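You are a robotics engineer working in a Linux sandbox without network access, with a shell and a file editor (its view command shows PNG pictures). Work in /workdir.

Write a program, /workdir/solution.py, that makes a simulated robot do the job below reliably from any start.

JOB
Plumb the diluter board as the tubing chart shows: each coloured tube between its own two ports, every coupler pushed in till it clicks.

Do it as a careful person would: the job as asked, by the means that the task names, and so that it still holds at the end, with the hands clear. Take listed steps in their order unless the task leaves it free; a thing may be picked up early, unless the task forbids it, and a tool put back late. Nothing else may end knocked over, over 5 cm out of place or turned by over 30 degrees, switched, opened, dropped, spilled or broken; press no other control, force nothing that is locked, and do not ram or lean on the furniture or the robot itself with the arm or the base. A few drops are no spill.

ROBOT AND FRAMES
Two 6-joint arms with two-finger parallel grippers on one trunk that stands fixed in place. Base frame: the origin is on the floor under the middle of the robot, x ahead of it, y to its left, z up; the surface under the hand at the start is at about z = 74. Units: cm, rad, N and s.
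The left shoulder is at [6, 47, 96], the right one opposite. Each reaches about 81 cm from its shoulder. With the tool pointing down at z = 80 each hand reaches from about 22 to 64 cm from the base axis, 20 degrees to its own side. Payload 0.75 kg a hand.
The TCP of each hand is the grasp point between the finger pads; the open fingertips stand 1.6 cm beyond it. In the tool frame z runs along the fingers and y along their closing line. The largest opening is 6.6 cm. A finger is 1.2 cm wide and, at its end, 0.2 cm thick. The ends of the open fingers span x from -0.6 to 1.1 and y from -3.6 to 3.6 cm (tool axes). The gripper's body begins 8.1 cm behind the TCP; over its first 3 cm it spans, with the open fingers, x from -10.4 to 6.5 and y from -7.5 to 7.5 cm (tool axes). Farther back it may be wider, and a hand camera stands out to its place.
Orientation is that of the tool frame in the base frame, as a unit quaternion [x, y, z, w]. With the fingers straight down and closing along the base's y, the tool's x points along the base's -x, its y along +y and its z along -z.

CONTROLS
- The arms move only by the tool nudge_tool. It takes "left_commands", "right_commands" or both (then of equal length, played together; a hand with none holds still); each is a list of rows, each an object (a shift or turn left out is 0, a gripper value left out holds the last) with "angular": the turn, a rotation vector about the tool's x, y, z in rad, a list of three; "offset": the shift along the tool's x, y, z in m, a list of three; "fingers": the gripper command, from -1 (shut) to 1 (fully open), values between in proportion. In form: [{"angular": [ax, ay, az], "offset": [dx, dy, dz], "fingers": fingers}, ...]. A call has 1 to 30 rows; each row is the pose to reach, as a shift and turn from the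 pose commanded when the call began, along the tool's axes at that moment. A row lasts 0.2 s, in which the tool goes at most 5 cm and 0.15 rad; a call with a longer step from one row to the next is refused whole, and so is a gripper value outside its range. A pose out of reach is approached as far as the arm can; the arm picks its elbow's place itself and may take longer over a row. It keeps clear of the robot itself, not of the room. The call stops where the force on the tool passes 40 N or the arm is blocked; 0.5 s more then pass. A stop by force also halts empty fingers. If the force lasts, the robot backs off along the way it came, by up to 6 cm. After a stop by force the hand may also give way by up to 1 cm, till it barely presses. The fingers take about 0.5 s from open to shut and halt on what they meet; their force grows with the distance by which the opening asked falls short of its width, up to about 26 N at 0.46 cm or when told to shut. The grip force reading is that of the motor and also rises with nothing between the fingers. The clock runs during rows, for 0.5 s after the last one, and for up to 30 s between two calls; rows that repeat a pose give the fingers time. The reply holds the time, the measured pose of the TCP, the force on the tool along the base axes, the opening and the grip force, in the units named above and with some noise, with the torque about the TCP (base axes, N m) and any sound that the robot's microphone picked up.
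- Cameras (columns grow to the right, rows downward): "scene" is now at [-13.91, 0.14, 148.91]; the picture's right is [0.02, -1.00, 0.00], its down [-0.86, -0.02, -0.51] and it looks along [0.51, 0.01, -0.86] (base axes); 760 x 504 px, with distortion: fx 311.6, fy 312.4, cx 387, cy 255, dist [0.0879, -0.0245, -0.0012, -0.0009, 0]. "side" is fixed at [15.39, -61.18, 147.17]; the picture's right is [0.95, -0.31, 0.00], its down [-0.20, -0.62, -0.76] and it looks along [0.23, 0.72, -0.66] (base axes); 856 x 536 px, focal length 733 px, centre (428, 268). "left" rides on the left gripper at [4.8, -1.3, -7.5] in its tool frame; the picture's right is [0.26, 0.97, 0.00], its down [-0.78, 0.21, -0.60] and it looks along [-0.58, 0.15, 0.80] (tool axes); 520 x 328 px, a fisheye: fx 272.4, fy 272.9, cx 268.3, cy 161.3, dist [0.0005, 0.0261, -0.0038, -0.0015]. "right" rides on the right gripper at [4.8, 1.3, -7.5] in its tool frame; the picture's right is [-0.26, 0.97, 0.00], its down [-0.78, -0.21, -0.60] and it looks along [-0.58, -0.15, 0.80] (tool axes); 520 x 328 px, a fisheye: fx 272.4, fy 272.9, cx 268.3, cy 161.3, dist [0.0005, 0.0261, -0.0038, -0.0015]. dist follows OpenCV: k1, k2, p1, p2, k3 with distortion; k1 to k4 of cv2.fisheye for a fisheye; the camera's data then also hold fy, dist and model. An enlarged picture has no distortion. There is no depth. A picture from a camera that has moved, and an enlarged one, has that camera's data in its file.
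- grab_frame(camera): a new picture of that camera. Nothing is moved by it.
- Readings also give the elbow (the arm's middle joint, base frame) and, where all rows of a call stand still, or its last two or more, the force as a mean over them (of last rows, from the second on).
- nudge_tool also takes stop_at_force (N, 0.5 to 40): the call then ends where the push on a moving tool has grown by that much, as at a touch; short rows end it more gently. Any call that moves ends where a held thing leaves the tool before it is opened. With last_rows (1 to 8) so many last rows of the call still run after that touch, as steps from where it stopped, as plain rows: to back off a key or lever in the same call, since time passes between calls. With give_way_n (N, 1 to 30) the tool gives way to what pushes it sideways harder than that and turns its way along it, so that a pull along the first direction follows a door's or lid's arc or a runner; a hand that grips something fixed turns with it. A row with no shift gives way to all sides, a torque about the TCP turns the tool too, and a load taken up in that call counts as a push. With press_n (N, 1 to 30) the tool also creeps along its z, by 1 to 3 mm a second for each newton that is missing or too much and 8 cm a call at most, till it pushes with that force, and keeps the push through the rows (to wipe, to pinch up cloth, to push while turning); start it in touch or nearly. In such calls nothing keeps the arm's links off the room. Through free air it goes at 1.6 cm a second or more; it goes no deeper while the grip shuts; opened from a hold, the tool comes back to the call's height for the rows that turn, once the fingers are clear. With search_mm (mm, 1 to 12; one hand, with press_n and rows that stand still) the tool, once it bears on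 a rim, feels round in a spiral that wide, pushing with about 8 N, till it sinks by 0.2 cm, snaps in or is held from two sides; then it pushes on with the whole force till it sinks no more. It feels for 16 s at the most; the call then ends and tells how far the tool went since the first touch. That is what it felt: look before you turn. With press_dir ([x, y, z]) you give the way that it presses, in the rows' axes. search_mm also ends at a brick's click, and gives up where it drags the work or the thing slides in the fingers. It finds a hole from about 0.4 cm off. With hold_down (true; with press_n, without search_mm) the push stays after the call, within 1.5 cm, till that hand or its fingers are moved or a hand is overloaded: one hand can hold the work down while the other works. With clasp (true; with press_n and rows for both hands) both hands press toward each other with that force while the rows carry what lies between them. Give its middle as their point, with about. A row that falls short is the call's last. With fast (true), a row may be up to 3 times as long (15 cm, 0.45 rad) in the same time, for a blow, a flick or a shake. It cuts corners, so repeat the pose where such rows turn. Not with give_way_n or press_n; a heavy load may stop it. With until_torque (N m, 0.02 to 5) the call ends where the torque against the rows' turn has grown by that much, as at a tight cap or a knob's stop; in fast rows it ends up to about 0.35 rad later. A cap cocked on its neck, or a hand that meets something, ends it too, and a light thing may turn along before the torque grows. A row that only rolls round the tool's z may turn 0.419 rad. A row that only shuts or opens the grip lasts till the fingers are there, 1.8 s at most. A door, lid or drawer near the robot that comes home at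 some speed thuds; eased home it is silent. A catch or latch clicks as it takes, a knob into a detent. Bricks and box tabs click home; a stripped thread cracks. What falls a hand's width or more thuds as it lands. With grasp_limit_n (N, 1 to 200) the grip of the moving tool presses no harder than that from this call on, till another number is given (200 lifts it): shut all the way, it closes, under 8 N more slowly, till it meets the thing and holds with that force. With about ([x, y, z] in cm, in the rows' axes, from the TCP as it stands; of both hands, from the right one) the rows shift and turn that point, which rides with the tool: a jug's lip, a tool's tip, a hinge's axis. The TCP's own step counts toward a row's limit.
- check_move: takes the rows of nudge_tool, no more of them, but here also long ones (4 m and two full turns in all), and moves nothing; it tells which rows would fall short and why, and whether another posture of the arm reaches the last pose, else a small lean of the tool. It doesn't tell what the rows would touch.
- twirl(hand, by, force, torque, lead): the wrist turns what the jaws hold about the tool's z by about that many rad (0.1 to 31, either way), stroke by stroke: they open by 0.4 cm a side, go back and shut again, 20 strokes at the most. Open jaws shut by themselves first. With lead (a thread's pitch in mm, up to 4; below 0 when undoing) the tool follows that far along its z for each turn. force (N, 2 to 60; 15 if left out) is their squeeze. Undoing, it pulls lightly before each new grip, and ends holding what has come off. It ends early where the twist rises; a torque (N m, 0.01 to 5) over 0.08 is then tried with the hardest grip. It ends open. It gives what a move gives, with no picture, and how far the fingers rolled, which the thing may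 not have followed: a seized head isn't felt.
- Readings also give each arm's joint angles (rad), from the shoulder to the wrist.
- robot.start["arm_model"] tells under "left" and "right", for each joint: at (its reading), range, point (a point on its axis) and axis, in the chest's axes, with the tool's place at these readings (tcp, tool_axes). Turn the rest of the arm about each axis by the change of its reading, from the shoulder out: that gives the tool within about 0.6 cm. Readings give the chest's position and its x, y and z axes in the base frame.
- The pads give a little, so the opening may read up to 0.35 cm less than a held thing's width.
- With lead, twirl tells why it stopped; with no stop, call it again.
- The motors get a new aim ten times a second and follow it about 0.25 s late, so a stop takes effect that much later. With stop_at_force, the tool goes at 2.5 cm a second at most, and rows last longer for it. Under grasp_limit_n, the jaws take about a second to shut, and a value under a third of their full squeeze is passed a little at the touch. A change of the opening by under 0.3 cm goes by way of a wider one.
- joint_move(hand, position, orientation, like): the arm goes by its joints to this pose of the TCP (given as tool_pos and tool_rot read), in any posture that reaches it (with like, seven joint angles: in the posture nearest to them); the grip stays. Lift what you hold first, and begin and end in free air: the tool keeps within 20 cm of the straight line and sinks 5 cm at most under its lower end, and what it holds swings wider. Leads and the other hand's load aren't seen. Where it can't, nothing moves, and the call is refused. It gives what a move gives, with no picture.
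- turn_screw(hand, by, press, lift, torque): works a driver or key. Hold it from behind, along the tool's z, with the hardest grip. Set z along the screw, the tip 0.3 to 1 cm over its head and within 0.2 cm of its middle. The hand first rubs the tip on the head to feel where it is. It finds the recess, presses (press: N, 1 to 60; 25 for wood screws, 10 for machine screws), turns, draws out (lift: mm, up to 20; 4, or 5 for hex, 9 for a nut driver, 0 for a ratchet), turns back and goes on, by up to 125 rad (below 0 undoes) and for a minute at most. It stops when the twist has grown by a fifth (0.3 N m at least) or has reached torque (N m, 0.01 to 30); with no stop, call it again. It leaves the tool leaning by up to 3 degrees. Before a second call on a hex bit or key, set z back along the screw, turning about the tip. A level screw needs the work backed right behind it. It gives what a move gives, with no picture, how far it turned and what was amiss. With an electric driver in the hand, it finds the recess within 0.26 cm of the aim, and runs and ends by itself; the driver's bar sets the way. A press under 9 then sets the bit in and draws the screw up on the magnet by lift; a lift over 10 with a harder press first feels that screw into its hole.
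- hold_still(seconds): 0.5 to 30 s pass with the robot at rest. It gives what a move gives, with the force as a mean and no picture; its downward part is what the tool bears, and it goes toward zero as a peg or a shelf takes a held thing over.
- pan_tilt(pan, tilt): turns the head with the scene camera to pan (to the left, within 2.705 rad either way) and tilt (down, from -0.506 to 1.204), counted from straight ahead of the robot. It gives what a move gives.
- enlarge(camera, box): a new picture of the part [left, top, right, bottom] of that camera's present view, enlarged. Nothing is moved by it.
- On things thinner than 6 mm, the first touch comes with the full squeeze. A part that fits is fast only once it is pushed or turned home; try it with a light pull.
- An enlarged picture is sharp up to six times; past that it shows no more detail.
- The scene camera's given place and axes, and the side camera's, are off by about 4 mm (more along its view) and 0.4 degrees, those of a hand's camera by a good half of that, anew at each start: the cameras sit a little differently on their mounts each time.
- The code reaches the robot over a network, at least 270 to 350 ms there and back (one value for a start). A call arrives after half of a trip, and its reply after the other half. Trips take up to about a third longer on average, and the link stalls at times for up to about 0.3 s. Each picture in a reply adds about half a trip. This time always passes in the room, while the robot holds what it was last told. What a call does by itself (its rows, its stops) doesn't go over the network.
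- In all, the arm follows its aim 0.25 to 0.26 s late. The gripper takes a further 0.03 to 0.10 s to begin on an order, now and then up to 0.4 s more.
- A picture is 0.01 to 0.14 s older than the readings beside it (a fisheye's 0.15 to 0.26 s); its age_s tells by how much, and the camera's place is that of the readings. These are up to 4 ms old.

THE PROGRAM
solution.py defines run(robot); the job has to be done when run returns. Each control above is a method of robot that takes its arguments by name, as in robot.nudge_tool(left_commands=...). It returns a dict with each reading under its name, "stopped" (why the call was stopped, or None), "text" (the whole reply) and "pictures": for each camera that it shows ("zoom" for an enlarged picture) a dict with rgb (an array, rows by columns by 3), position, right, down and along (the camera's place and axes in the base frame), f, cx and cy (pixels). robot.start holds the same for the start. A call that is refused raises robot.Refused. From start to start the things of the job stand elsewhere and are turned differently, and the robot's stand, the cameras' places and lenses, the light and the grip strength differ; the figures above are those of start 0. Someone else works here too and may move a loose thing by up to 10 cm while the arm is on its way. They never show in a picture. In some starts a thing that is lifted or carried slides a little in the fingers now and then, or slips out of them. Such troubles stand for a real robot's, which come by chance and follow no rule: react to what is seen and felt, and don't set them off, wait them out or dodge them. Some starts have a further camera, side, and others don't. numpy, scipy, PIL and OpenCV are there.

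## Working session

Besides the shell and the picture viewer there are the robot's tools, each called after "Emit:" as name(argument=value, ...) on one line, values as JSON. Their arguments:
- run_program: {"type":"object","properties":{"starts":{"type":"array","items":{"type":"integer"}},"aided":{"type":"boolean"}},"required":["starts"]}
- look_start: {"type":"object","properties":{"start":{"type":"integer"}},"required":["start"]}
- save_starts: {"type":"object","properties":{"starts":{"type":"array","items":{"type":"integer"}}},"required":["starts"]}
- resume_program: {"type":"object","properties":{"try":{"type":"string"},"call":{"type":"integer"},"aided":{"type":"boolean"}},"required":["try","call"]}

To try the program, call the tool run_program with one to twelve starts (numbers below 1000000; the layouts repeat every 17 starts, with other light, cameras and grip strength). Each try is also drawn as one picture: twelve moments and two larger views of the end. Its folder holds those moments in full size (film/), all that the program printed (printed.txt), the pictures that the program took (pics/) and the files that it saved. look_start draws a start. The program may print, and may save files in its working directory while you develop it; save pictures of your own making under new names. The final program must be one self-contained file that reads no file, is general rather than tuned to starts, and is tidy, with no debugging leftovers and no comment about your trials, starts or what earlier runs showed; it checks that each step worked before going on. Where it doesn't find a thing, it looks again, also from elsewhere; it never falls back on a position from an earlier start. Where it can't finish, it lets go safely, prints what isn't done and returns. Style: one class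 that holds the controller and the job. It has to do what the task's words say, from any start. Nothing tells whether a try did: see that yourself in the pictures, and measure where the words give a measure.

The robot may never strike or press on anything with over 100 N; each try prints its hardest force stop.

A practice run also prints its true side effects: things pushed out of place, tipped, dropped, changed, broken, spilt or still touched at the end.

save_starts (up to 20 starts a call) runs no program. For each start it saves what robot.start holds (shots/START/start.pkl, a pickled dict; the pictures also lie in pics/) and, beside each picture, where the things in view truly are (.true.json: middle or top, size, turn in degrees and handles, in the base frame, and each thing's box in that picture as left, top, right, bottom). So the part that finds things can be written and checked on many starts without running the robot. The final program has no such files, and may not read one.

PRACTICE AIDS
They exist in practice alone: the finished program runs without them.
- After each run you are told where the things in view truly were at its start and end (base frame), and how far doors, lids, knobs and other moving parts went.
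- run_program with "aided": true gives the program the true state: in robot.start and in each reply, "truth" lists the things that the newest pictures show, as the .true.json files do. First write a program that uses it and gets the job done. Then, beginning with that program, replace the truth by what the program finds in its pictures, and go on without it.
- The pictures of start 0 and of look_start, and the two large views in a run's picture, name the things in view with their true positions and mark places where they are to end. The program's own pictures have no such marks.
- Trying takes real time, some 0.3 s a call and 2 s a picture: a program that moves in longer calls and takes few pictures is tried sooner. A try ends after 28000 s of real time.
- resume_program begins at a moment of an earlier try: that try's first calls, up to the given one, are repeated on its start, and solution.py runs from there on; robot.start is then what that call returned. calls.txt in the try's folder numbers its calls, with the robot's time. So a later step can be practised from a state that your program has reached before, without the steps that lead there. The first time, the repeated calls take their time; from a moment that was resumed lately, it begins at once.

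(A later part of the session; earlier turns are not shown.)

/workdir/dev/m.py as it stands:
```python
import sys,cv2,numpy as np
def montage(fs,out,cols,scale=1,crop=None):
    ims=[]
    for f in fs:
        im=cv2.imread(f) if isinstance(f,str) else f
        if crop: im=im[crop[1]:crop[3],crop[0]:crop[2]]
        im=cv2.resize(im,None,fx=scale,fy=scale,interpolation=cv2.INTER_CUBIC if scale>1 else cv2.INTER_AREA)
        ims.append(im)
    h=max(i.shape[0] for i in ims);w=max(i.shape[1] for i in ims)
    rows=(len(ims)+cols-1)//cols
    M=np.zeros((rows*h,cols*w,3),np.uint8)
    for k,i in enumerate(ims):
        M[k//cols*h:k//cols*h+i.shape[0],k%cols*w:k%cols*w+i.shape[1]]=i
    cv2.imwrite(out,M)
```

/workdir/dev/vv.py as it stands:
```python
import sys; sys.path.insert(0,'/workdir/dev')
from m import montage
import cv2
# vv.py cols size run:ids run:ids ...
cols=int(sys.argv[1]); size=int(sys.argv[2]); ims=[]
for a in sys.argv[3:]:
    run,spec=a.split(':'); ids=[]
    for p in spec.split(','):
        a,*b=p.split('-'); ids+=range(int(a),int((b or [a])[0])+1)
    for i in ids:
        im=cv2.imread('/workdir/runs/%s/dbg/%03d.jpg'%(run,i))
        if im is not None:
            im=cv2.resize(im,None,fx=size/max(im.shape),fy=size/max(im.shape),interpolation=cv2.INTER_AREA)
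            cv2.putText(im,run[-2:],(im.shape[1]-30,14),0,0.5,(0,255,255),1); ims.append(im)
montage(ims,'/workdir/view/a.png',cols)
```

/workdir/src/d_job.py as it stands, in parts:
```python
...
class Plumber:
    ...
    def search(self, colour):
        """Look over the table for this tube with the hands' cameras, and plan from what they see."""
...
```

View /workdir/view/a.png

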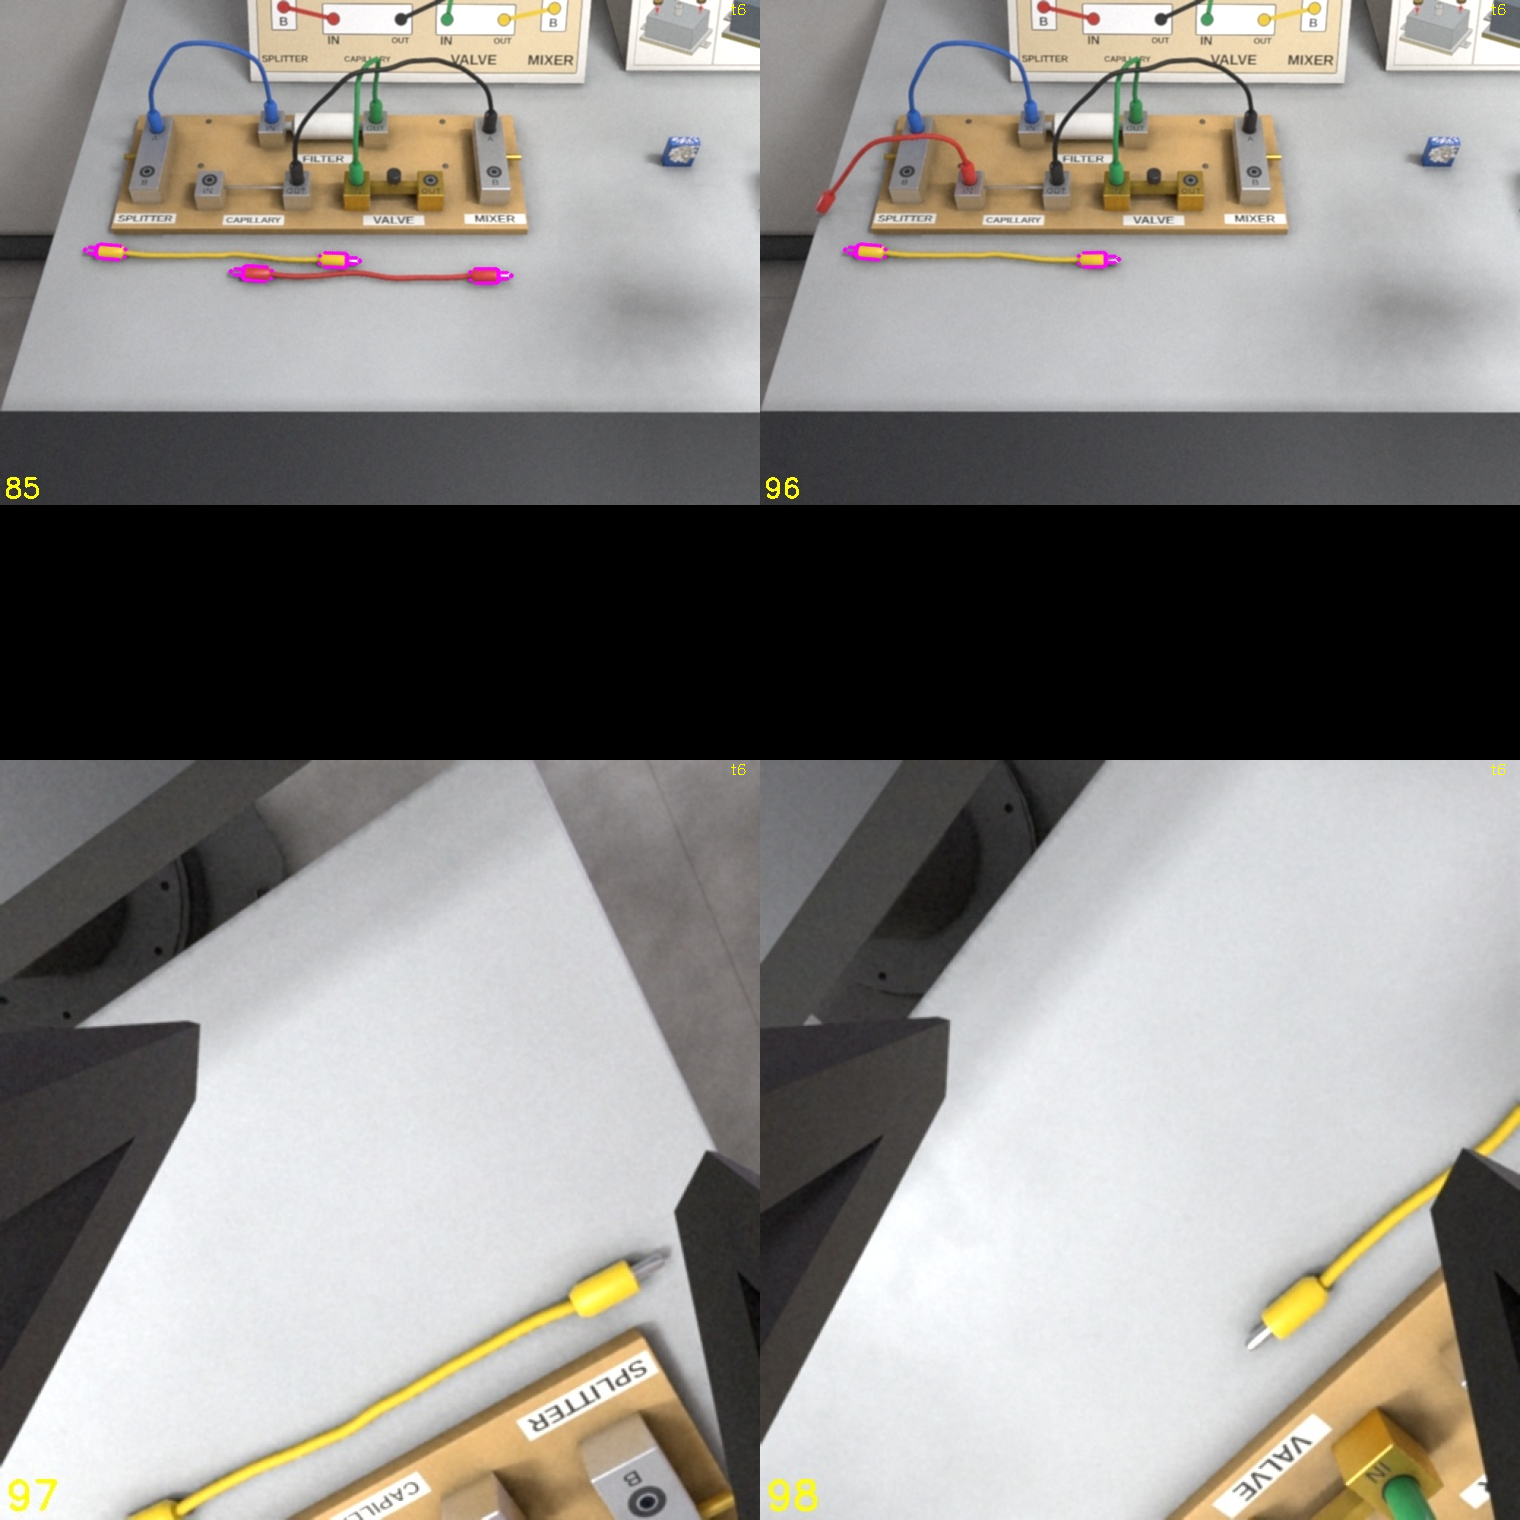

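```bash
cd /workdir; python dev/s.py 020_start4 995 1030 | cut -c1-200 | head -40; python dev/s.py 020_start10 1140 1335 'advance|seen|PLAN|deliver|let_go|fit_coupler|SIGHT|!!' | cut -c1-200 | head -50
```

```text
===== 020_start4
995.4 #416 drive l 6 to [45.76 15.48 82.05] err [0.07 0.00 -0.08] dq (-1, 4, -5, -2, 2, -2) w 1.27 F (-6, 2, 2) 
995.4 #417 fit_coupler pic128 red at [45.77 14.67 80.32] d [-0.00 -0.00 0.00] ax [0.06 0.03 -1.00] deg 0.06 m 0.82 0.95
995.4 #417 fit_port pic128 d [-0.04 0.00 -0.06] n [-0.05 -0.03 1.00]
995.4 #417 SIGHT tip-port(fwd,left,up) [-0.02 0.11 0.57] tilt [0.12 0.21] held [0.88 0.00 1.61] a56.8 y-0.2 
998.1 #418 drive l 6 to [45.73 15.47 81.99] err [0.03 0.07 0.08] dq (-1, -2, -1, -3, 2, 8) w 1.27 F (-6, 2, 2) 
1000.2 #419 drive l 6 to [45.73 15.47 81.99] err [-0.06 0.02 -0.02] dq (0, 1, -1, -3, 3, 0) w 1.27 F (-5, 3, 2) 
1002.3 #420 drive l 6 to [45.73 15.47 81.99] err [0.11 -0.00 -0.01] dq (0, 0, -1, 2, -5, -4) w 1.27 F (-5, 2, 2) 
1004.4 #421 drive l 6 to [45.73 15.47 81.99] err [0.04 0.02 0.15] dq (0, -4, 2, 0, -2, 1) w 1.27 F (-5, 2, 3) 
1004.4 #422 fit_coupler pic129 red at [45.72 14.68 80.49] d [0.00 -0.00 0.00] ax [0.06 0.03 -1.00] deg 0.34 m 0.82 1.00
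1004.4 #422 fit_port pic129 d [0.02 0.01 0.03] n [-0.06 -0.03 1.00]
1004.4 #422 SIGHT tip-port(fwd,left,up) [0.00 0.04 0.71] tilt [0.33 0.05] held [0.87 0.00 1.61] a56.5 y-0.2 
1004.4 #422 < line_up ([45.83 14.77 77.68], [-0.06 -0.03 1.00]) 
1007.7 #423 push l 9 to [45.60 15.53 80.91] err [0.07 -0.05 0.08] dq (-1, -1, 6, 18, -3, -19) w 1.27 F (2, -2, 4) 
1007.7 #424 fit_coupler pic130 red at [45.63 14.66 79.35] d [-0.00 0.00 -0.01] ax [0.06 0.03 -1.00] deg 1.04 m 0.82 0.88
1007.7 #424 fit_port pic130 d [-0.06 0.01 -0.09] n [-0.06 -0.04 1.00]
1007.7 #424 SIGHT tip-port(fwd,left,up) [0.07 -0.00 -0.33] tilt [0.07 0.51] held [0.88 0.00 1.62] a57.5 y-0.3 
1007.7 #424 > push_home left [45.76 14.78 77.59] [-0.06 -0.03 1.00]
1010.9 #425 !! None heard: snap
1010.9 #425 push l 9 to [45.72 15.51 80.13] err [0.01 0.02 -0.38] dq (-2, 10, 2, 16, -2, -6) w 1.27 F (-1, 0, 19) 
1010.9 #425 < push_home None 
1012.2 #426 push l 2 to [45.74 15.53 79.74] err [0.00 -0.04 0.05] dq (0, 0, 1, 6, 1, 2) w 1.27 F (-2, 5, 7) 
1012.2 #426 < plug True 
1012.2 #426 < deliver True 
1012.2 #426 > let_go left
1013.5 #427 grip l 2.70 -> 2.67 0.00
1015.1 #428 drive l 4 to [46.21 18.78 83.04] err [-0.12 -0.10 -0.32] dq (3, 10, -8, -8, 6, 6) w 2.67 F (6, -4, -5) 
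1015.1 #428 < let_go None 
1024.5 #430 drive l 38 to [28.00 45.00 102.00] err [-0.02 0.08 -0.08] dq (1, -5, 6, -5, -7, -5) w 4.97 F (5, -1, 1) 
1024.5 #430 < advance None 
1024.5 #431 !! UNSEATED {'splitter B'}
1024.5 #431 seen red pic131 [38.99 -0.06 74.79] [-0.93 -0.37 -0.09] true-seen [-0.09 -0.24 1.11]
1024.5 #431 seen red pic131 [48.13 13.81 75.84] [-0.96 -0.28 -0.00] true-seen [-1.53 -0.71 2.86]
1024.5 #431 seen yellow pic131 [40.69 21.09 74.74] [-0.03 1.00 -0.00] true-seen [0.81 -0.29 -0.04]
1024.5 #431 seen yellow pic131 [37.87 -3.92 74.74] [-0.02 -1.00 -0.00] true-seen [0.73 -0.08 -0.04]
1024.5 #431 > advance yellow PLAN 7.4 r a115 -12,-5>-19,-31 h78
1024.5 #431 > approach yellow PLAN 7.4 r a115 -12,-5>-19,-31 h78
===== 020_start10
1143.6 #453 < advance None 
1143.6 #454 seen green pic138 [44.65 -16.07 74.74] [0.06 -1.00 -0.00] true-seen [-0.05 -0.43 -0.04]
1143.6 #454 seen green pic138 [40.17 9.40 74.74] [-0.61 0.79 -0.00] true-seen [-0.37 0.10 -0.04]
1143.6 #455 seen green pic139 [44.66 -16.08 74.74] [0.06 -1.00 -0.00] true-seen [-0.06 -0.42 -0.04]
1143.6 #455 seen green pic139 [40.09 9.54 74.74] [-0.61 0.79 -0.00] true-seen [-0.29 -0.04 -0.04]
1143.6 #455 > advance green PLAN 14.9 r a52 -11,-17>valve in h10
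1143.6 #455 > approach green PLAN 14.9 r a52 -11,-17>valve in h10
1167.3 #458 fit_coupler pic140 green at [44.93 -15.73 75.23] d [0.27 0.35 0.49] ax [0.09 -1.00 -0.02] deg 2.39 m 0.96 0.91
1167.3 #458 < approach (PLAN 14.9 r a52 -11,-17>valve in h10, ([44.93 -15.73 75.23], [0.09 -1.00 -0.02])) 
1167.3 #458 > pick right green PLAN 14.9 r a52 -11,-17>valve in h10 ([44.93 -15.73 75.23], [0.09 -1.00 -0.02])
1171.4 #460 fit_coupler pic141 green at [44.77 -15.61 75.14] d [-0.16 0.11 -0.09] ax [0.10 -0.99 -0.02] deg 0.49 m 0.91 0.84
1174.5 #462 fit_coupler pic142 green at [44.62 -15.50 75.11] d [-0.15 0.12 -0.03] ax [0.11 -0.99 -0.01] deg 0.66 m 0.92 0.74
1177.3 #464 fit_coupler pic143 green at [44.66 -15.49 75.11] d [0.03 0.00 -0.00] ax [0.10 -0.99 0.00] deg 1.06 m 0.93 0.80
1179.5 #465 > deliver right green [40.09 9.54 74.74]
1189.2 #468 fit_coupler pic144 green at [49.65 -3.65 82.75] d [-0.10 -0.04 -0.16] ax [-0.11 -0.02 -0.99] deg 6.49 m 0.70 0.90
1189.2 #468 SIGHT tip-port(fwd,left,up) [-1.81 -1.90 1.97] tilt [-7.50 4.52] held [0.61 -0.00 1.92] a59.4 y0.9 
1192.5 #470 fit_coupler pic145 green at [50.27 -1.17 82.21] d [0.02 0.01 0.01] ax [0.07 -0.03 -1.00] deg 1.97 m 0.71 0.97
1192.5 #470 SIGHT tip-port(fwd,left,up) [0.01 -0.29 1.29] tilt [1.76 -0.58] held [0.59 -0.00 1.94] a57.5 y0.4 
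1197.3 #473 fit_coupler pic146 green at [50.28 -0.95 81.47] d [-0.00 -0.00 0.00] ax [0.04 -0.04 -1.00] deg 0.20 m 0.69 0.97
1197.3 #473 SIGHT tip-port(fwd,left,up) [-0.00 0.01 0.58] tilt [-0.05 -0.23] held [0.59 -0.00 1.93] a57.4 y0.3 
1200.4 #475 fit_coupler pic147 green at [50.34 -0.95 80.44] d [-0.00 0.00 0.00] ax [0.04 -0.03 -1.00] deg 0.36 m 0.71 0.85
1200.4 #475 SIGHT tip-port(fwd,left,up) [0.09 -0.01 -0.44] tilt [0.50 0.22] held [0.59 -0.00 1.93] a57.1 y0.5 
1203.5 #476 !! None heard: snap
1204.9 #477 < deliver True 
1204.9 #477 > let_go right
1207.8 #479 < let_go None 
1216.3 #481 < advance None 
1216.3 #482 seen green pic148 [47.33 13.73 76.05] [-0.05 0.21 -0.98] true-seen [-0.23 -0.03 0.05]
1216.3 #482 > advance green PLAN 39.0 l a52 -9,13>-22,-4 h-0
1216.3 #482 > approach green PLAN 39.0 l a52 -9,13>-22,-4 h-0
1239.8 #485 fit_coupler pic149 green at [45.42 11.61 76.54] d [-1.91 -2.12 0.49] ax [-0.24 0.24 -0.94] deg 11.05 m 0.98 0.98
1271.9 #489 fit_coupler pic150 green at [46.29 14.95 76.41] d [0.87 3.34 0.43] ax [-0.24 0.14 -0.96] deg 5.91 m 0.73 1.00
1304.9 #494 fit_coupler pic151 green at [44.65 11.47 76.17] d [-1.64 -3.47 0.15] ax [-0.25 0.25 -0.94] deg 6.27 m 0.97 1.00
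1330.9 #496 < advance None 
1330.9 #497 seen green pic152 [47.33 13.72 76.05] [-0.07 0.21 -0.98] true-seen [-0.23 -0.02 0.05]
1330.9 #497 > advance green PLAN 38.3 l a52 -9,13>-22,-4 h-0
1330.9 #497 > approach green PLAN 38.3 l a52 -9,13>-22,-4 h-0
```

```bash
cd /workdir; python dev/vv.py 2 760 020_start4:130,131 020_start10:139,148,149,150; cp view/a.png view/b.png
```

```text
(no output)
```

View /workdir/view/a.png

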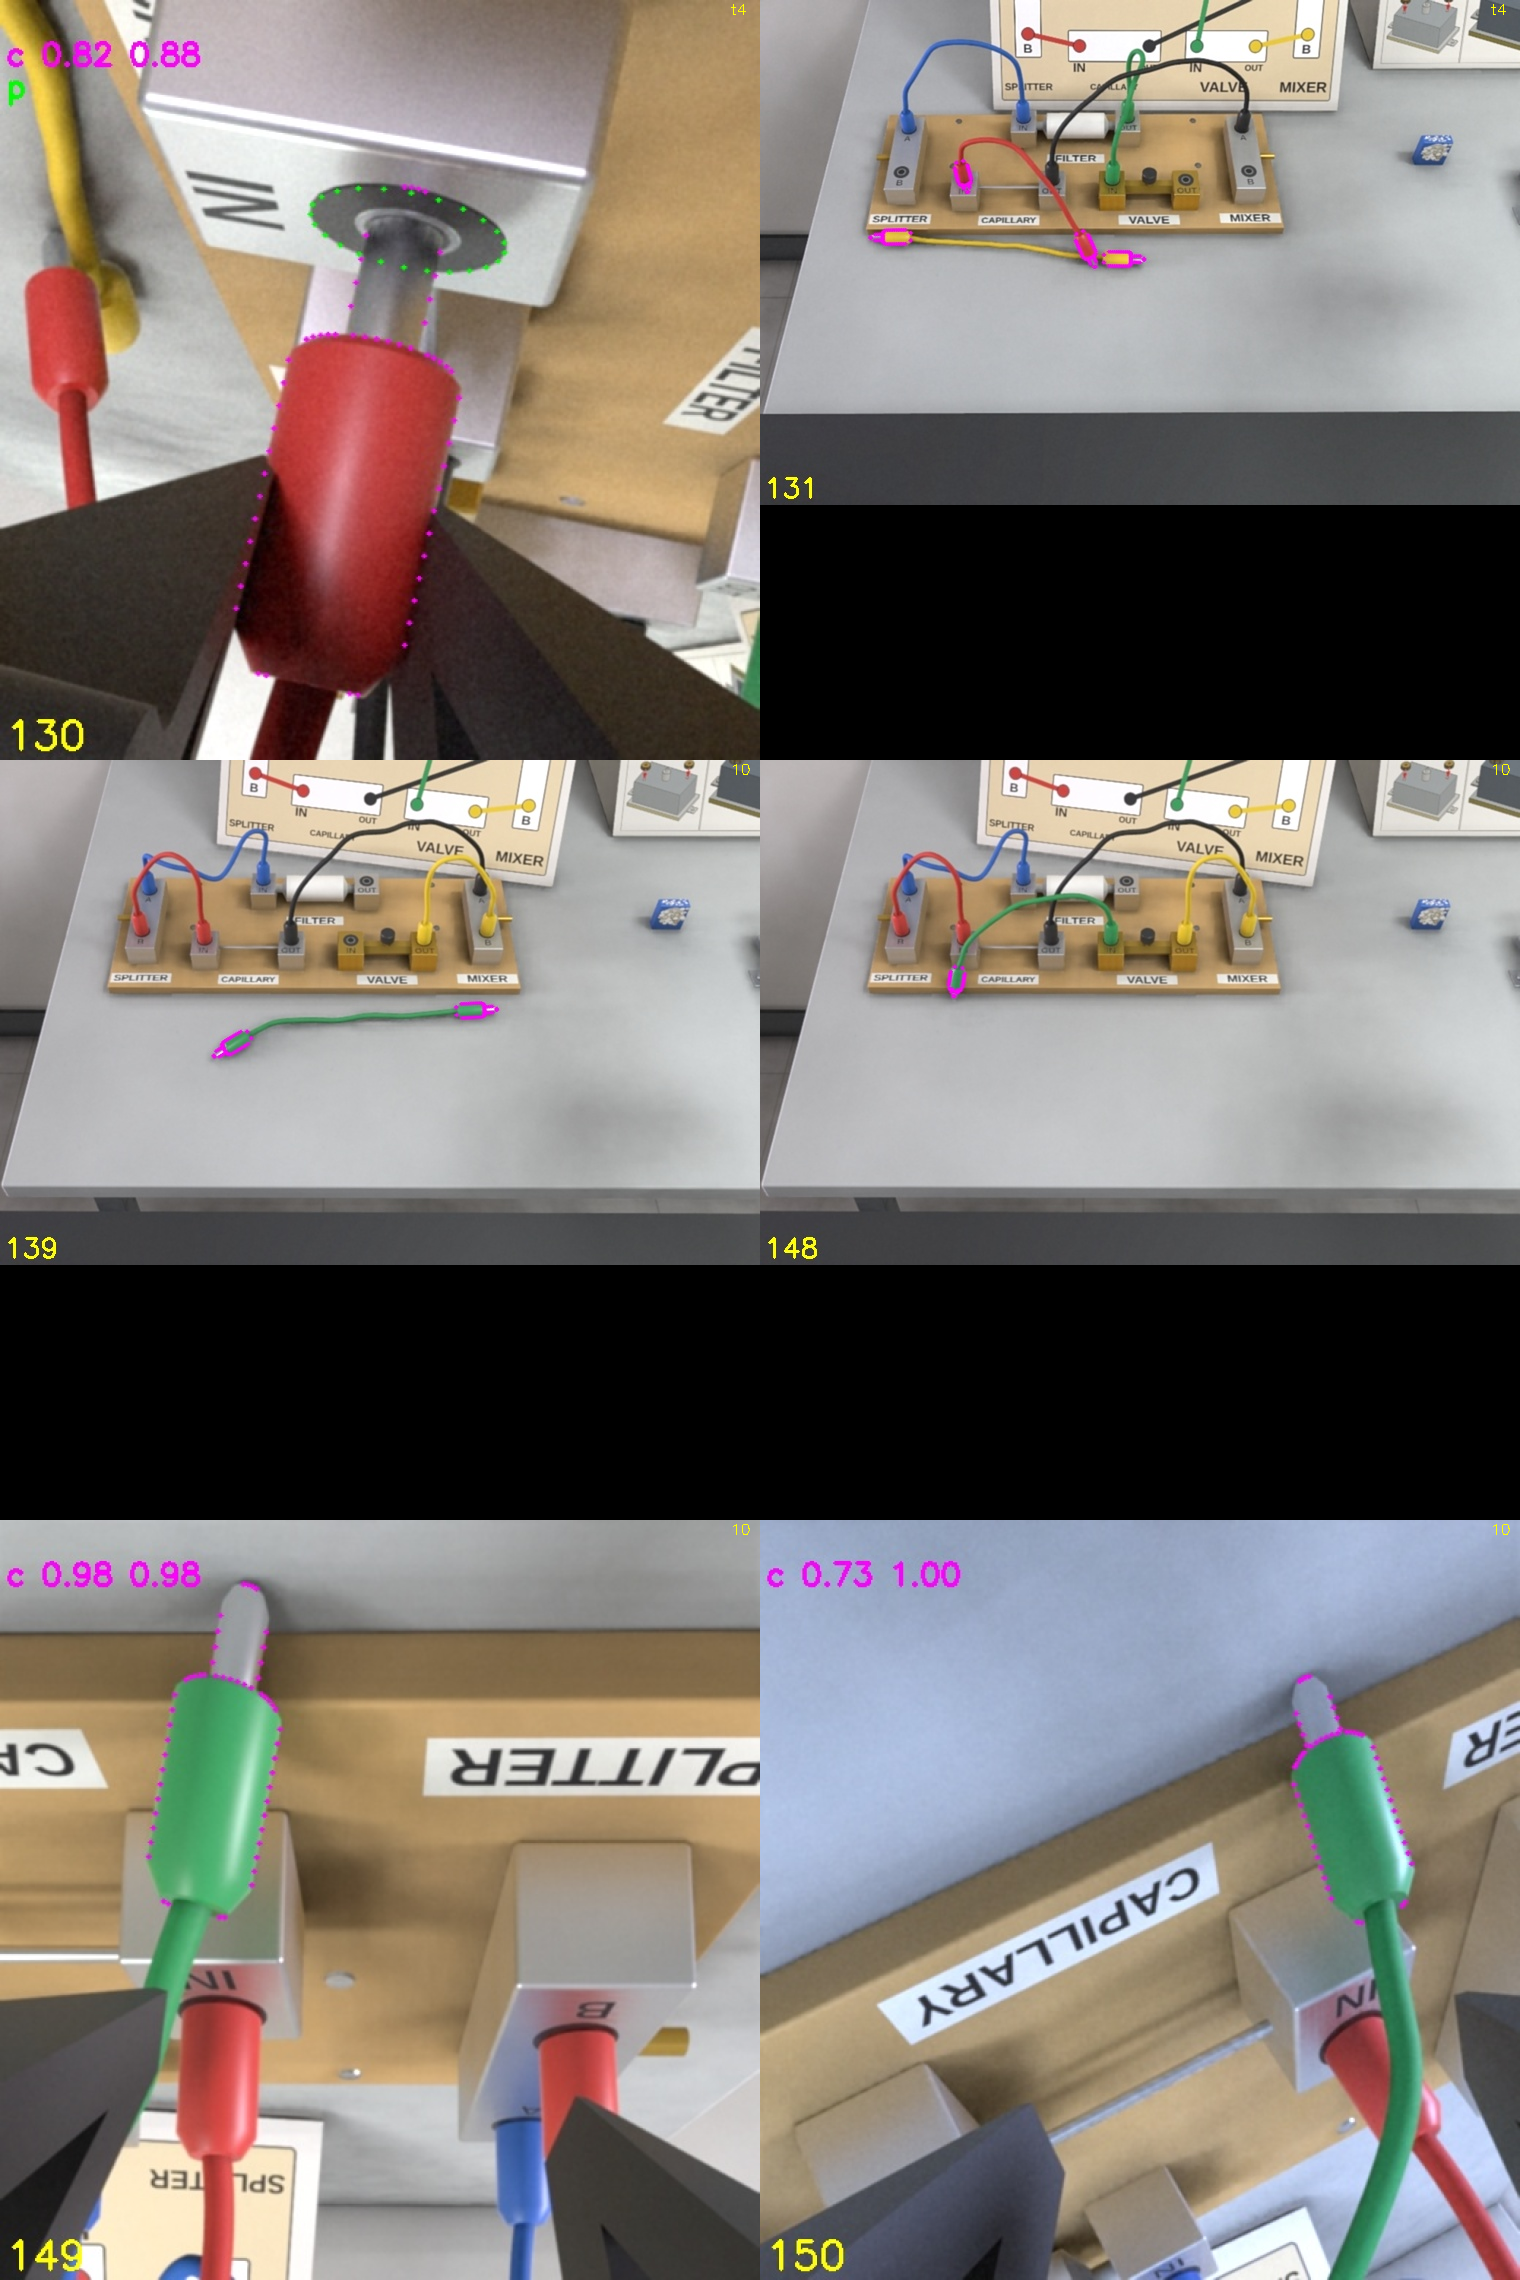

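```bash
cd /workdir; python dev/s.py 020_start4 935 996 'deliver|plug|find_port|line_up|fit_port|SIGHT|!!|push|drive' | cut -c1-170 | head -70
```

```text
===== 020_start4
942.0 #382 drive l 46 to [47.50 23.12 84.38] err [-0.02 0.17 -0.05] dq (-3, -1, 0, -7, 1, -5) w 1.29 F (-6, 1, 2) 
942.0 #382 > plug left red splitter B
942.0 #382 > find_port left red splitter B
942.0 #383 fit_port pic117 d [-0.72 -5.58 -0.79] n [-0.05 -0.03 1.00]
942.0 #383 SIGHT tip-port(fwd,left,up) [-7.79 -0.35 3.03] tilt [4.04 -2.11] held [0.87 0.01 1.64] a57.5 y0.3 
942.0 #383 < find_port ([46.27 14.67 77.31], [-0.05 -0.03 1.00]) 
942.0 #383 > line_up left red splitter B [46.27 14.67 77.31] [-0.05 -0.03 1.00]
946.0 #384 drive l 12 to [46.17 15.42 82.26] err [0.22 -0.18 0.35] dq (2, -5, -4, 4, -5, -4) w 1.29 F (-1, 1, 3) 
948.0 #385 drive l 6 to [46.17 15.42 82.26] err [0.05 0.19 -0.08] dq (-3, 0, 1, -4, 0, 4) w 1.29 F (-3, 1, 2) 
948.0 #386 fit_port pic118 d [-0.41 0.07 0.34] n [-0.06 -0.03 1.00]
948.0 #386 SIGHT tip-port(fwd,left,up) [-0.19 0.39 0.76] tilt [0.64 -0.22] held [0.87 0.01 1.62] a56.8 y0.4 
950.7 #387 drive l 6 to [45.78 15.46 81.99] err [-0.04 0.13 -0.14] dq (-1, 1, 0, -7, 1, 5) w 1.29 F (-6, 2, 3) 
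952.8 #388 drive l 6 to [45.78 15.46 81.99] err [0.07 -0.04 -0.12] dq (0, 5, -5, 2, 1, -5) w 1.29 F (-5, 2, 2) 
954.8 #389 drive l 6 to [45.78 15.46 81.99] err [-0.05 -0.05 0.03] dq (1, -1, 1, 0, 0, -1) w 1.29 F (-5, 2, 2) 
956.9 #390 drive l 6 to [45.78 15.46 81.99] err [-0.15 -0.02 -0.03] dq (1, -1, 3, -2, 1, 3) w 1.29 F (-5, 2, 3) 
956.9 #391 fit_port pic119 d [-0.07 0.01 0.02] n [-0.05 -0.03 1.00]
956.9 #391 SIGHT tip-port(fwd,left,up) [0.04 -0.11 0.55] tilt [0.05 -0.23] held [0.87 0.01 1.62] a56.7 y0.3 
959.5 #392 drive l 6 to [45.72 15.46 82.02] err [0.06 0.03 -0.10] dq (0, 1, 1, 2, -4, -4) w 1.29 F (-5, 2, 1) 
961.6 #393 drive l 6 to [45.72 15.46 82.02] err [-0.13 -0.09 0.09] dq (2, -4, 7, 8, -2, -4) w 1.27 F (-5, 2, 2) 
963.6 #394 drive l 6 to [45.72 15.46 82.02] err [0.16 -0.05 0.04] dq (1, 2, -10, -9, 0, 16) w 1.27 F (-6, 2, 2) 
965.7 #395 drive l 6 to [45.72 15.46 82.02] err [0.04 0.03 0.02] dq (-2, 2, -2, 2, 3, -8) w 1.27 F (-4, 2, 4) 
965.7 #396 fit_port pic120 d [0.02 0.01 -0.00] n [-0.05 -0.03 1.00]
965.7 #396 SIGHT tip-port(fwd,left,up) [-0.08 0.02 0.62] tilt [-1.15 -0.06] held [0.88 0.01 1.61] a58.0 y-0.1 
965.7 #396 < line_up ([45.82 14.75 77.67], [-0.05 -0.03 1.00]) 
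968.8 #397 push l 8 to [45.83 15.53 80.92] err [0.21 -0.02 0.32] dq (-3, -3, -1, 10, 2, -1) w 1.27 F (0, 3, 7) 
968.8 #398 fit_port pic121 d [-0.03 -0.00 -0.07] n [-0.05 -0.03 1.00]
968.8 #398 SIGHT tip-port(fwd,left,up) [-0.00 0.30 -0.09] tilt [2.29 0.47] held [0.88 0.00 1.58] a55.2 y0.3 
971.0 #399 push l 4 to [46.02 15.50 81.54] err [-0.11 0.04 0.39] dq (-2, -7, 2, -1, 12, -2) w 1.27 F (1, 0, -6) 
972.1 #400 drive l 1 to [45.88 15.53 82.32] err [-0.27 0.14 -0.30] dq (-1, 0, 12, 3, -2, -8) w 1.27 F (6, -3, -5) 
972.1 #401 fit_port pic122 d [0.04 0.02 0.07] n [-0.06 -0.03 1.00]
972.1 #401 SIGHT tip-port(fwd,left,up) [-0.13 -0.17 0.63] tilt [0.44 -0.06] held [0.88 0.00 1.60] a57.3 y0.0 
972.1 #401 > line_up left red splitter B [45.83 14.77 77.67] [-0.06 -0.03 1.00]
974.8 #402 drive l 6 to [45.71 15.47 82.60] err [-0.15 -0.01 -0.06] dq (0, -1, 7, 7, 0, -3) w 1.27 F (-5, 2, 2) 
974.8 #403 fit_port pic123 d [0.01 0.00 0.02] n [-0.06 -0.03 1.00]
974.8 #403 SIGHT tip-port(fwd,left,up) [0.07 -0.17 1.14] tilt [0.68 -0.44] held [0.88 0.01 1.60] a56.7 y-0.2 
977.4 #404 drive l 6 to [45.74 15.48 82.02] err [0.01 0.02 0.02] dq (0, 0, -3, -5, 3, 4) w 1.27 F (-6, 3, 2) 
977.4 #405 fit_port pic124 d [-0.03 -0.03 -0.01] n [-0.05 -0.03 1.00]
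977.4 #405 SIGHT tip-port(fwd,left,up) [-0.07 0.02 0.62] tilt [-0.58 -0.09] held [0.88 0.00 1.61] a57.2 y-0.2 
977.4 #405 < line_up ([45.81 14.74 77.68], [-0.05 -0.03 1.00]) 
980.5 #406 push l 8 to [45.70 15.56 80.92] err [0.29 -0.00 0.32] dq (-3, -3, -3, 8, 0, -5) w 1.27 F (-6, 2, 10) 
980.5 #407 fit_port pic125 d [-0.03 0.02 -0.08] n [-0.05 -0.03 1.00]
980.5 #407 SIGHT tip-port(fwd,left,up) [-0.09 0.28 -0.09] tilt [0.99 0.77] held [0.88 -0.00 1.57] a56.1 y0.1 
982.8 #408 push l 4 to [45.97 15.54 81.54] err [0.29 -0.13 0.78] dq (0, -11, -8, -3, 5, 0) w 1.27 F (1, 0, -5) 
983.9 #409 drive l 1 to [46.25 15.41 82.35] err [0.00 0.01 0.01] dq (0, 0, -1, -2, 2, -1) w 1.27 F (4, -1, -5) 
983.9 #410 fit_port pic126 d [0.07 -0.04 0.09] n [-0.05 -0.03 1.00]
983.9 #410 SIGHT tip-port(fwd,left,up) [-0.06 0.61 0.91] tilt [0.62 1.77] held [0.88 -0.00 1.58] a56.6 y0.0 
983.9 #410 > line_up left red splitter B [45.85 14.73 77.69] [-0.05 -0.03 1.00]
986.6 #411 drive l 6 to [45.73 15.40 82.62] err [0.05 0.03 -0.04] dq (-1, 2, -2, 0, 1, -2) w 1.27 F (-4, 2, 2) 
986.6 #412 fit_port pic127 d [0.00 0.02 0.02] n [-0.05 -0.03 1.00]
986.6 #412 SIGHT tip-port(fwd,left,up) [-0.00 0.04 1.13] tilt [-0.34 -0.20] held [0.88 0.01 1.61] a56.9 y-0.2 
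989.2 #413 drive l 6 to [45.76 15.48 82.05] err [0.12 -0.01 0.05] dq (0, 2, -8, -8, 3, 11) w 1.27 F (-3, 2, 2) 
991.3 #414 drive l 6 to [45.76 15.48 82.05] err [-0.17 -0.02 0.08] dq (2, -6, 10, 6, -4, -5) w 1.27 F (-6, 2, 2) 
993.4 #415 drive l 6 to [45.76 15.48 82.05] err [0.00 0.07 -0.01] dq (-1, -2, 6, 6, -4, -8) w 1.27 F (-4, 2, 3) 
995.4 #416 drive l 6 to [45.76 15.48 82.05] err [0.07 0.00 -0.08] dq (-1, 4, -5, -2, 2, -2) w 1.27 F (-6, 2, 2) 
995.4 #417 fit_port pic128 d [-0.04 0.00 -0.06] n [-0.05 -0.03 1.00]
995.4 #417 SIGHT tip-port(fwd,left,up) [-0.02 0.11 0.57] tilt [0.12 0.21] held [0.88 0.00 1.61] a56.8 y-0.2 
```

```bash
cd /workdir; cat > dev/q3.py <<'E'
import re,glob,numpy as np
out=[]
for f in sorted(glob.glob('/workdir/runs/01[6-9]*/trace.txt')+glob.glob('/workdir/runs/02*/trace.txt')):
    name=None
    for l in open(f):
        m=re.search(r'> find_port (\w+) (\w+) (.*)',l)
        if m: name=(m[1],m[3].strip()); k=0
        elif '< find_port' in l: name=None
        elif name:
            m=re.search(r'fit_port (\w+) d \[(.*?)\]',l)
            if m: out.append((f.split('/')[-2],m[1],name,np.array(m[2].split(),float),k))
            if 'fit_port' in l: k+=1
d=np.array([o[3] for o in out]); r=np.linalg.norm(d[:,:2],axis=1)
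print(len(r),np.percentile(r,[50,75,90,95,99,100]),np.percentile(d[:,2],[0,1,50,99,100]))
for i in np.argsort(-r)[:14]: print(out[i],r[i].round(2))
print(np.bincount([o[4] for o in out]))
E
python dev/q3.py; python dev/vv.py 2 760 020_start4:117
```

```text
232 [0.87592388 1.62153062 2.10655084 2.44910038 3.21408754 5.62625986] [-2.71   -1.4    -0.05    1.2107  1.25  ]
('020_start4', 'pic117', ('left', 'splitter B'), array([-0.72, -5.58, -0.79]), 0) 5.63
('016_start7', 'pic157', ('right', 'mixer B'), array([ 4.07,  2.01, -0.56]), 0) 4.54
('020_start13', 'pic97', ('right', 'capillary in'), array([-2.24,  2.31,  0.91]), 0) 3.22
('019_start13', 'pic128', ('right', 'capillary in'), array([-2.17,  2.36,  0.93]), 0) 3.21
('019_start13', 'pic105', ('right', 'capillary out'), array([-1.6 ,  2.57,  0.98]), 0) 3.03
('019_start4', 'pic64', ('left', 'valve in'), array([ 1.74,  2.27, -2.36]), 0) 2.86
('019_start7', 'pic63', ('right', 'mixer A'), array([-2.34,  1.22, -1.02]), 0) 2.64
('020_start4', 'pic221', ('left', 'capillary in'), array([-2.58,  0.35, -0.9 ]), 1) 2.6
('020_start13', 'pic123', ('right', 'valve out'), array([-0.55,  2.47,  0.9 ]), 0) 2.53
('019_start13', 'pic167', ('right', 'valve out'), array([-0.5 ,  2.47,  0.92]), 0) 2.52
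('020_start10', 'pic11', ('left', 'splitter A'), array([-1.32, -2.1 , -2.71]), 0) 2.48
('019_start4', 'pic103', ('left', 'capillary out'), array([-2.47, -0.2 , -0.42]), 1) 2.48
('020_start7', 'pic100', ('right', 'mixer B'), array([-2.35,  0.6 , -1.01]), 0) 2.43
('020_start10', 'pic134', ('left', 'capillary in'), array([-1.2 , -2.07,  0.89]), 0) 2.39
[221  10   0   1]
```

View /workdir/view/a.png

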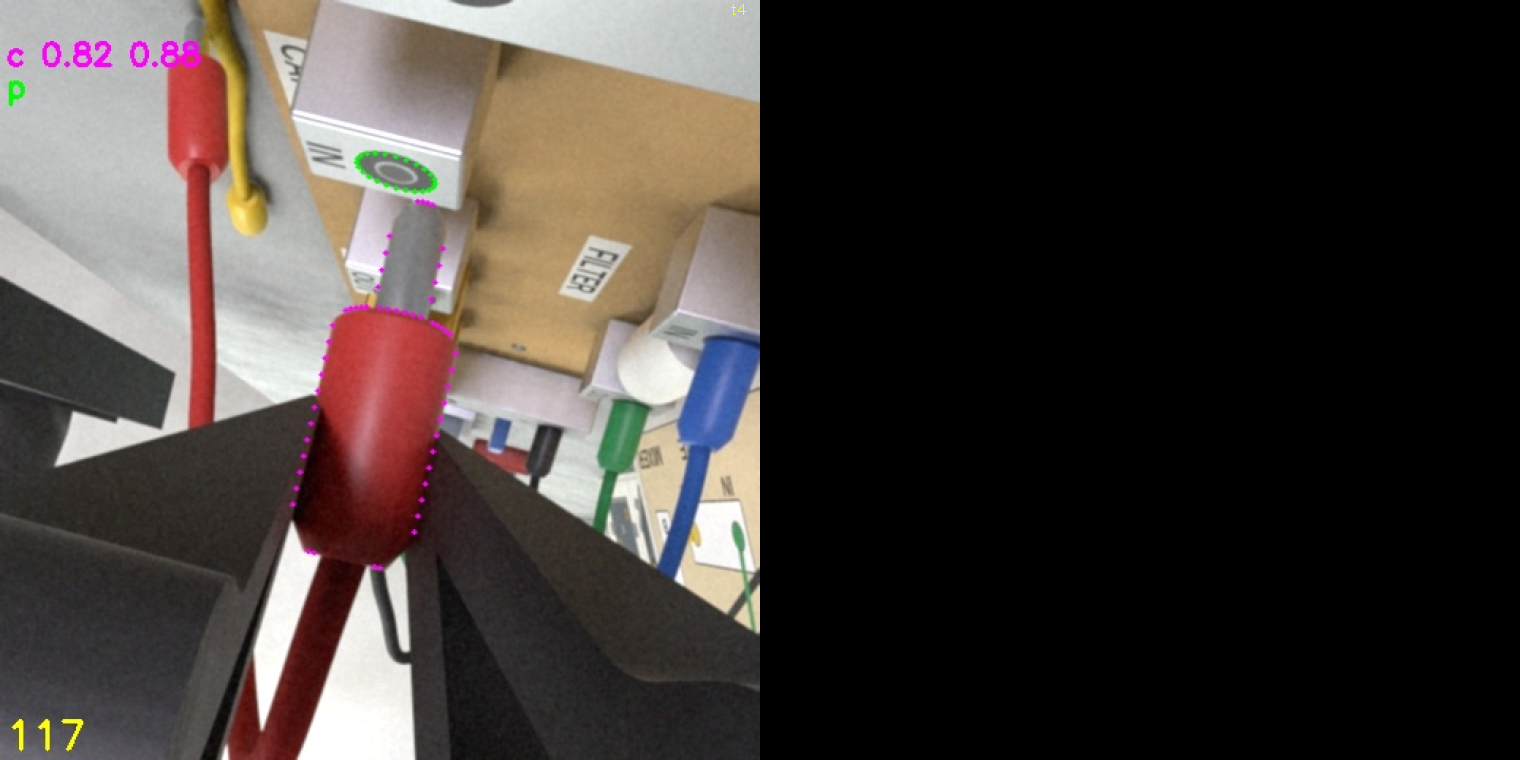

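```bash
cd /workdir; python dev/s.py 020_start10 294 362 | cut -c1-190 | head -60
```

```text
===== 020_start10
294.4 #126 drive l 28 to [28.00 45.00 102.00] err [-0.09 0.07 0.13] dq (0, -9, 3, -3, -1, -2) w 5.02 F (0, 0, -3) 
294.4 #126 < advance None 
294.4 #127 seen green pic37 [46.05 -2.40 74.74] [0.25 -0.97 -0.00] true-seen [-0.15 -0.20 -0.04]
294.4 #127 seen green pic37 [38.48 22.86 74.74] [-0.41 0.91 -0.00] true-seen [-0.48 0.14 0.26]
294.4 #127 seen red pic37 [40.81 5.05 74.74] [0.09 1.00 -0.00] true-seen [-0.21 -0.15 -0.04]
294.4 #127 seen red pic37 [39.86 -19.54 74.74] [0.01 -1.00 -0.00] true-seen [-0.16 -0.46 -0.04]
294.4 #127 seen yellow pic37 [43.81 -9.35 74.74] [-0.02 -1.00 -0.00] true-seen [-0.11 -0.35 -0.04]
294.4 #127 seen yellow pic37 [44.79 15.22 74.74] [0.05 1.00 -0.00] true-seen [-0.09 -0.02 -0.04]
294.4 #127 seen black pic37 [28.35 16.78 74.74] [-0.03 1.00 -0.00] true-seen [-0.15 -0.08 -0.04]
294.4 #127 seen black pic37 [27.89 -20.68 74.74] [0.00 -1.00 -0.00] true-seen [-0.19 -0.62 -0.04]
294.4 #127 > advance green PLAN 13.3 l a52 -17,22>valve in h-20
294.4 #127 > approach green PLAN 13.3 l a52 -17,22>valve in h-20
312.5 #129 drive l 27 to [40.19 19.07 81.18] err [-0.01 0.04 -0.18] dq (0, 2, 3, -1, -4, 4) w 5.02 F (-7, 7, 1) 
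312.5 #130 fit_coupler pic38 green at [38.18 22.93 74.33] d [-0.30 0.07 -0.41] ax [-0.51 0.85 0.11] deg 9.00 m 1.00 0.84
312.5 #130 < approach (PLAN 13.3 l a52 -17,22>valve in h-20, ([38.18 22.93 74.33], [-0.51 0.85 0.11])) 
312.5 #130 > pick left green PLAN 13.3 l a52 -17,22>valve in h-20 ([38.18 22.93 74.33], [-0.51 0.85 0.11])
316.9 #131 drive l 9 to [39.43 20.45 77.20] err [-0.09 -0.07 -0.35] dq (1, 7, -3, 5, -4, 1) w 2.73 F (5, -5, -3) 
316.9 #132 fit_coupler pic39 green at [37.88 22.79 74.46] d [-0.30 -0.14 0.12] ax [-0.51 0.81 0.28] deg 10.27 m 1.00 0.89
316.9 #132 < pick False 
316.9 #132 > let_go left
318.7 #133 grip l 2.70 -> 2.73 0.00
320.3 #134 drive l 4 to [40.57 17.87 80.73] err [0.07 0.18 0.01] dq (-2, -3, 7, -6, -3, 1) w 2.73 F (-9, 8, 2) 
320.3 #134 < let_go None 
327.0 #135 drive l 29 to [28.00 45.00 102.00] err [-0.10 -0.11 0.15] dq (4, -9, 2, 1, -1, 10) w 5.02 F (4, 0, 2) 
327.0 #135 < advance None 
327.0 #136 seen green pic40 [46.04 -2.41 74.74] [0.25 -0.97 -0.00] true-seen [-0.14 -0.19 -0.04]
327.0 #136 seen green pic40 [38.49 22.86 74.74] [-0.41 0.91 -0.00] true-seen [-0.49 0.14 0.26]
327.0 #136 seen red pic40 [39.84 -19.54 74.74] [0.00 -1.00 -0.00] true-seen [-0.14 -0.46 -0.04]
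327.0 #136 seen red pic40 [40.80 5.05 74.74] [0.07 1.00 -0.00] true-seen [-0.20 -0.15 -0.04]
327.0 #136 seen yellow pic40 [43.81 -9.34 74.74] [-0.01 -1.00 -0.00] true-seen [-0.11 -0.36 -0.04]
327.0 #136 seen yellow pic40 [44.76 15.22 74.74] [0.02 1.00 -0.00] true-seen [-0.06 -0.02 -0.04]
327.0 #136 seen black pic40 [28.35 16.77 74.74] [-0.03 1.00 -0.00] true-seen [-0.15 -0.07 -0.04]
327.0 #136 seen black pic40 [27.89 -20.69 74.74] [0.00 -1.00 -0.00] true-seen [-0.19 -0.61 -0.04]
327.0 #136 > advance green PLAN 15.8 l a52 -17,22>valve in h-20
327.0 #136 > approach green PLAN 15.8 l a52 -17,22>valve in h-20
345.5 #138 drive l 27 to [40.21 19.08 81.18] err [-0.03 0.02 -0.14] dq (1, 1, 4, -2, -4, 3) w 5.02 F (-4, 4, 0) 
345.5 #139 fit_coupler pic41 green at [38.19 22.96 74.33] d [-0.31 0.10 -0.41] ax [-0.51 0.85 0.10] deg 8.77 m 1.00 0.86
345.5 #139 < approach (PLAN 15.8 l a52 -17,22>valve in h-20, ([38.19 22.96 74.33], [-0.51 0.85 0.10])) 
345.5 #139 > pick left green PLAN 15.8 l a52 -17,22>valve in h-20 ([38.19 22.96 74.33], [-0.51 0.85 0.10])
349.9 #140 drive l 9 to [39.44 20.49 77.19] err [-0.14 0.03 -0.23] dq (-1, 2, 4, 7, -4, -2) w 2.73 F (8, -8, -4) 
349.9 #141 fit_coupler pic42 green at [37.86 22.84 74.47] d [-0.32 -0.12 0.14] ax [-0.51 0.81 0.29] deg 10.78 m 1.00 0.91
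349.9 #141 < pick False 
349.9 #141 > let_go left
351.8 #142 grip l 2.70 -> 2.73 0.00
353.4 #143 drive l 4 to [40.53 18.02 80.86] err [0.06 0.13 -0.05] dq (1, -1, 5, -9, -3, 3) w 2.73 F (-8, 9, 2) 
353.4 #143 < let_go None 
360.1 #144 drive l 29 to [28.00 45.00 102.00] err [-0.01 -0.10 0.13] dq (0, -6, 1, 5, -3, 1) w 5.02 F (4, 0, 2) 
360.1 #144 < advance None 
360.1 #145 seen green pic43 [46.06 -2.40 74.74] [0.26 -0.97 -0.00] true-seen [-0.16 -0.20 -0.04]
360.1 #145 seen green pic43 [38.49 22.86 74.74] [-0.42 0.91 -0.00] true-seen [-0.49 0.14 0.26]
360.1 #145 seen red pic43 [40.77 5.06 74.74] [0.07 1.00 -0.00] true-seen [-0.17 -0.16 -0.04]
360.1 #145 seen red pic43 [39.87 -19.54 74.74] [0.01 -1.00 -0.00] true-seen [-0.17 -0.46 -0.04]
360.1 #145 seen yellow pic43 [43.80 -9.35 74.74] [-0.01 -1.00 -0.00] true-seen [-0.10 -0.35 -0.04]
360.1 #145 seen yellow pic43 [44.79 15.23 74.74] [0.04 1.00 -0.00] true-seen [-0.09 -0.03 -0.04]
360.1 #145 seen black pic43 [28.35 16.77 74.74] [-0.03 1.00 -0.00] true-seen [-0.15 -0.07 -0.04]
360.1 #145 seen black pic43 [27.88 -20.69 74.74] [0.01 -1.00 -0.00] true-seen [-0.18 -0.61 -0.04]
360.1 #145 > advance green PLAN 18.3 l a52 -17,22>valve in h-20
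360.1 #145 > approach green PLAN 18.3 l a52 -17,22>valve in h-20
```

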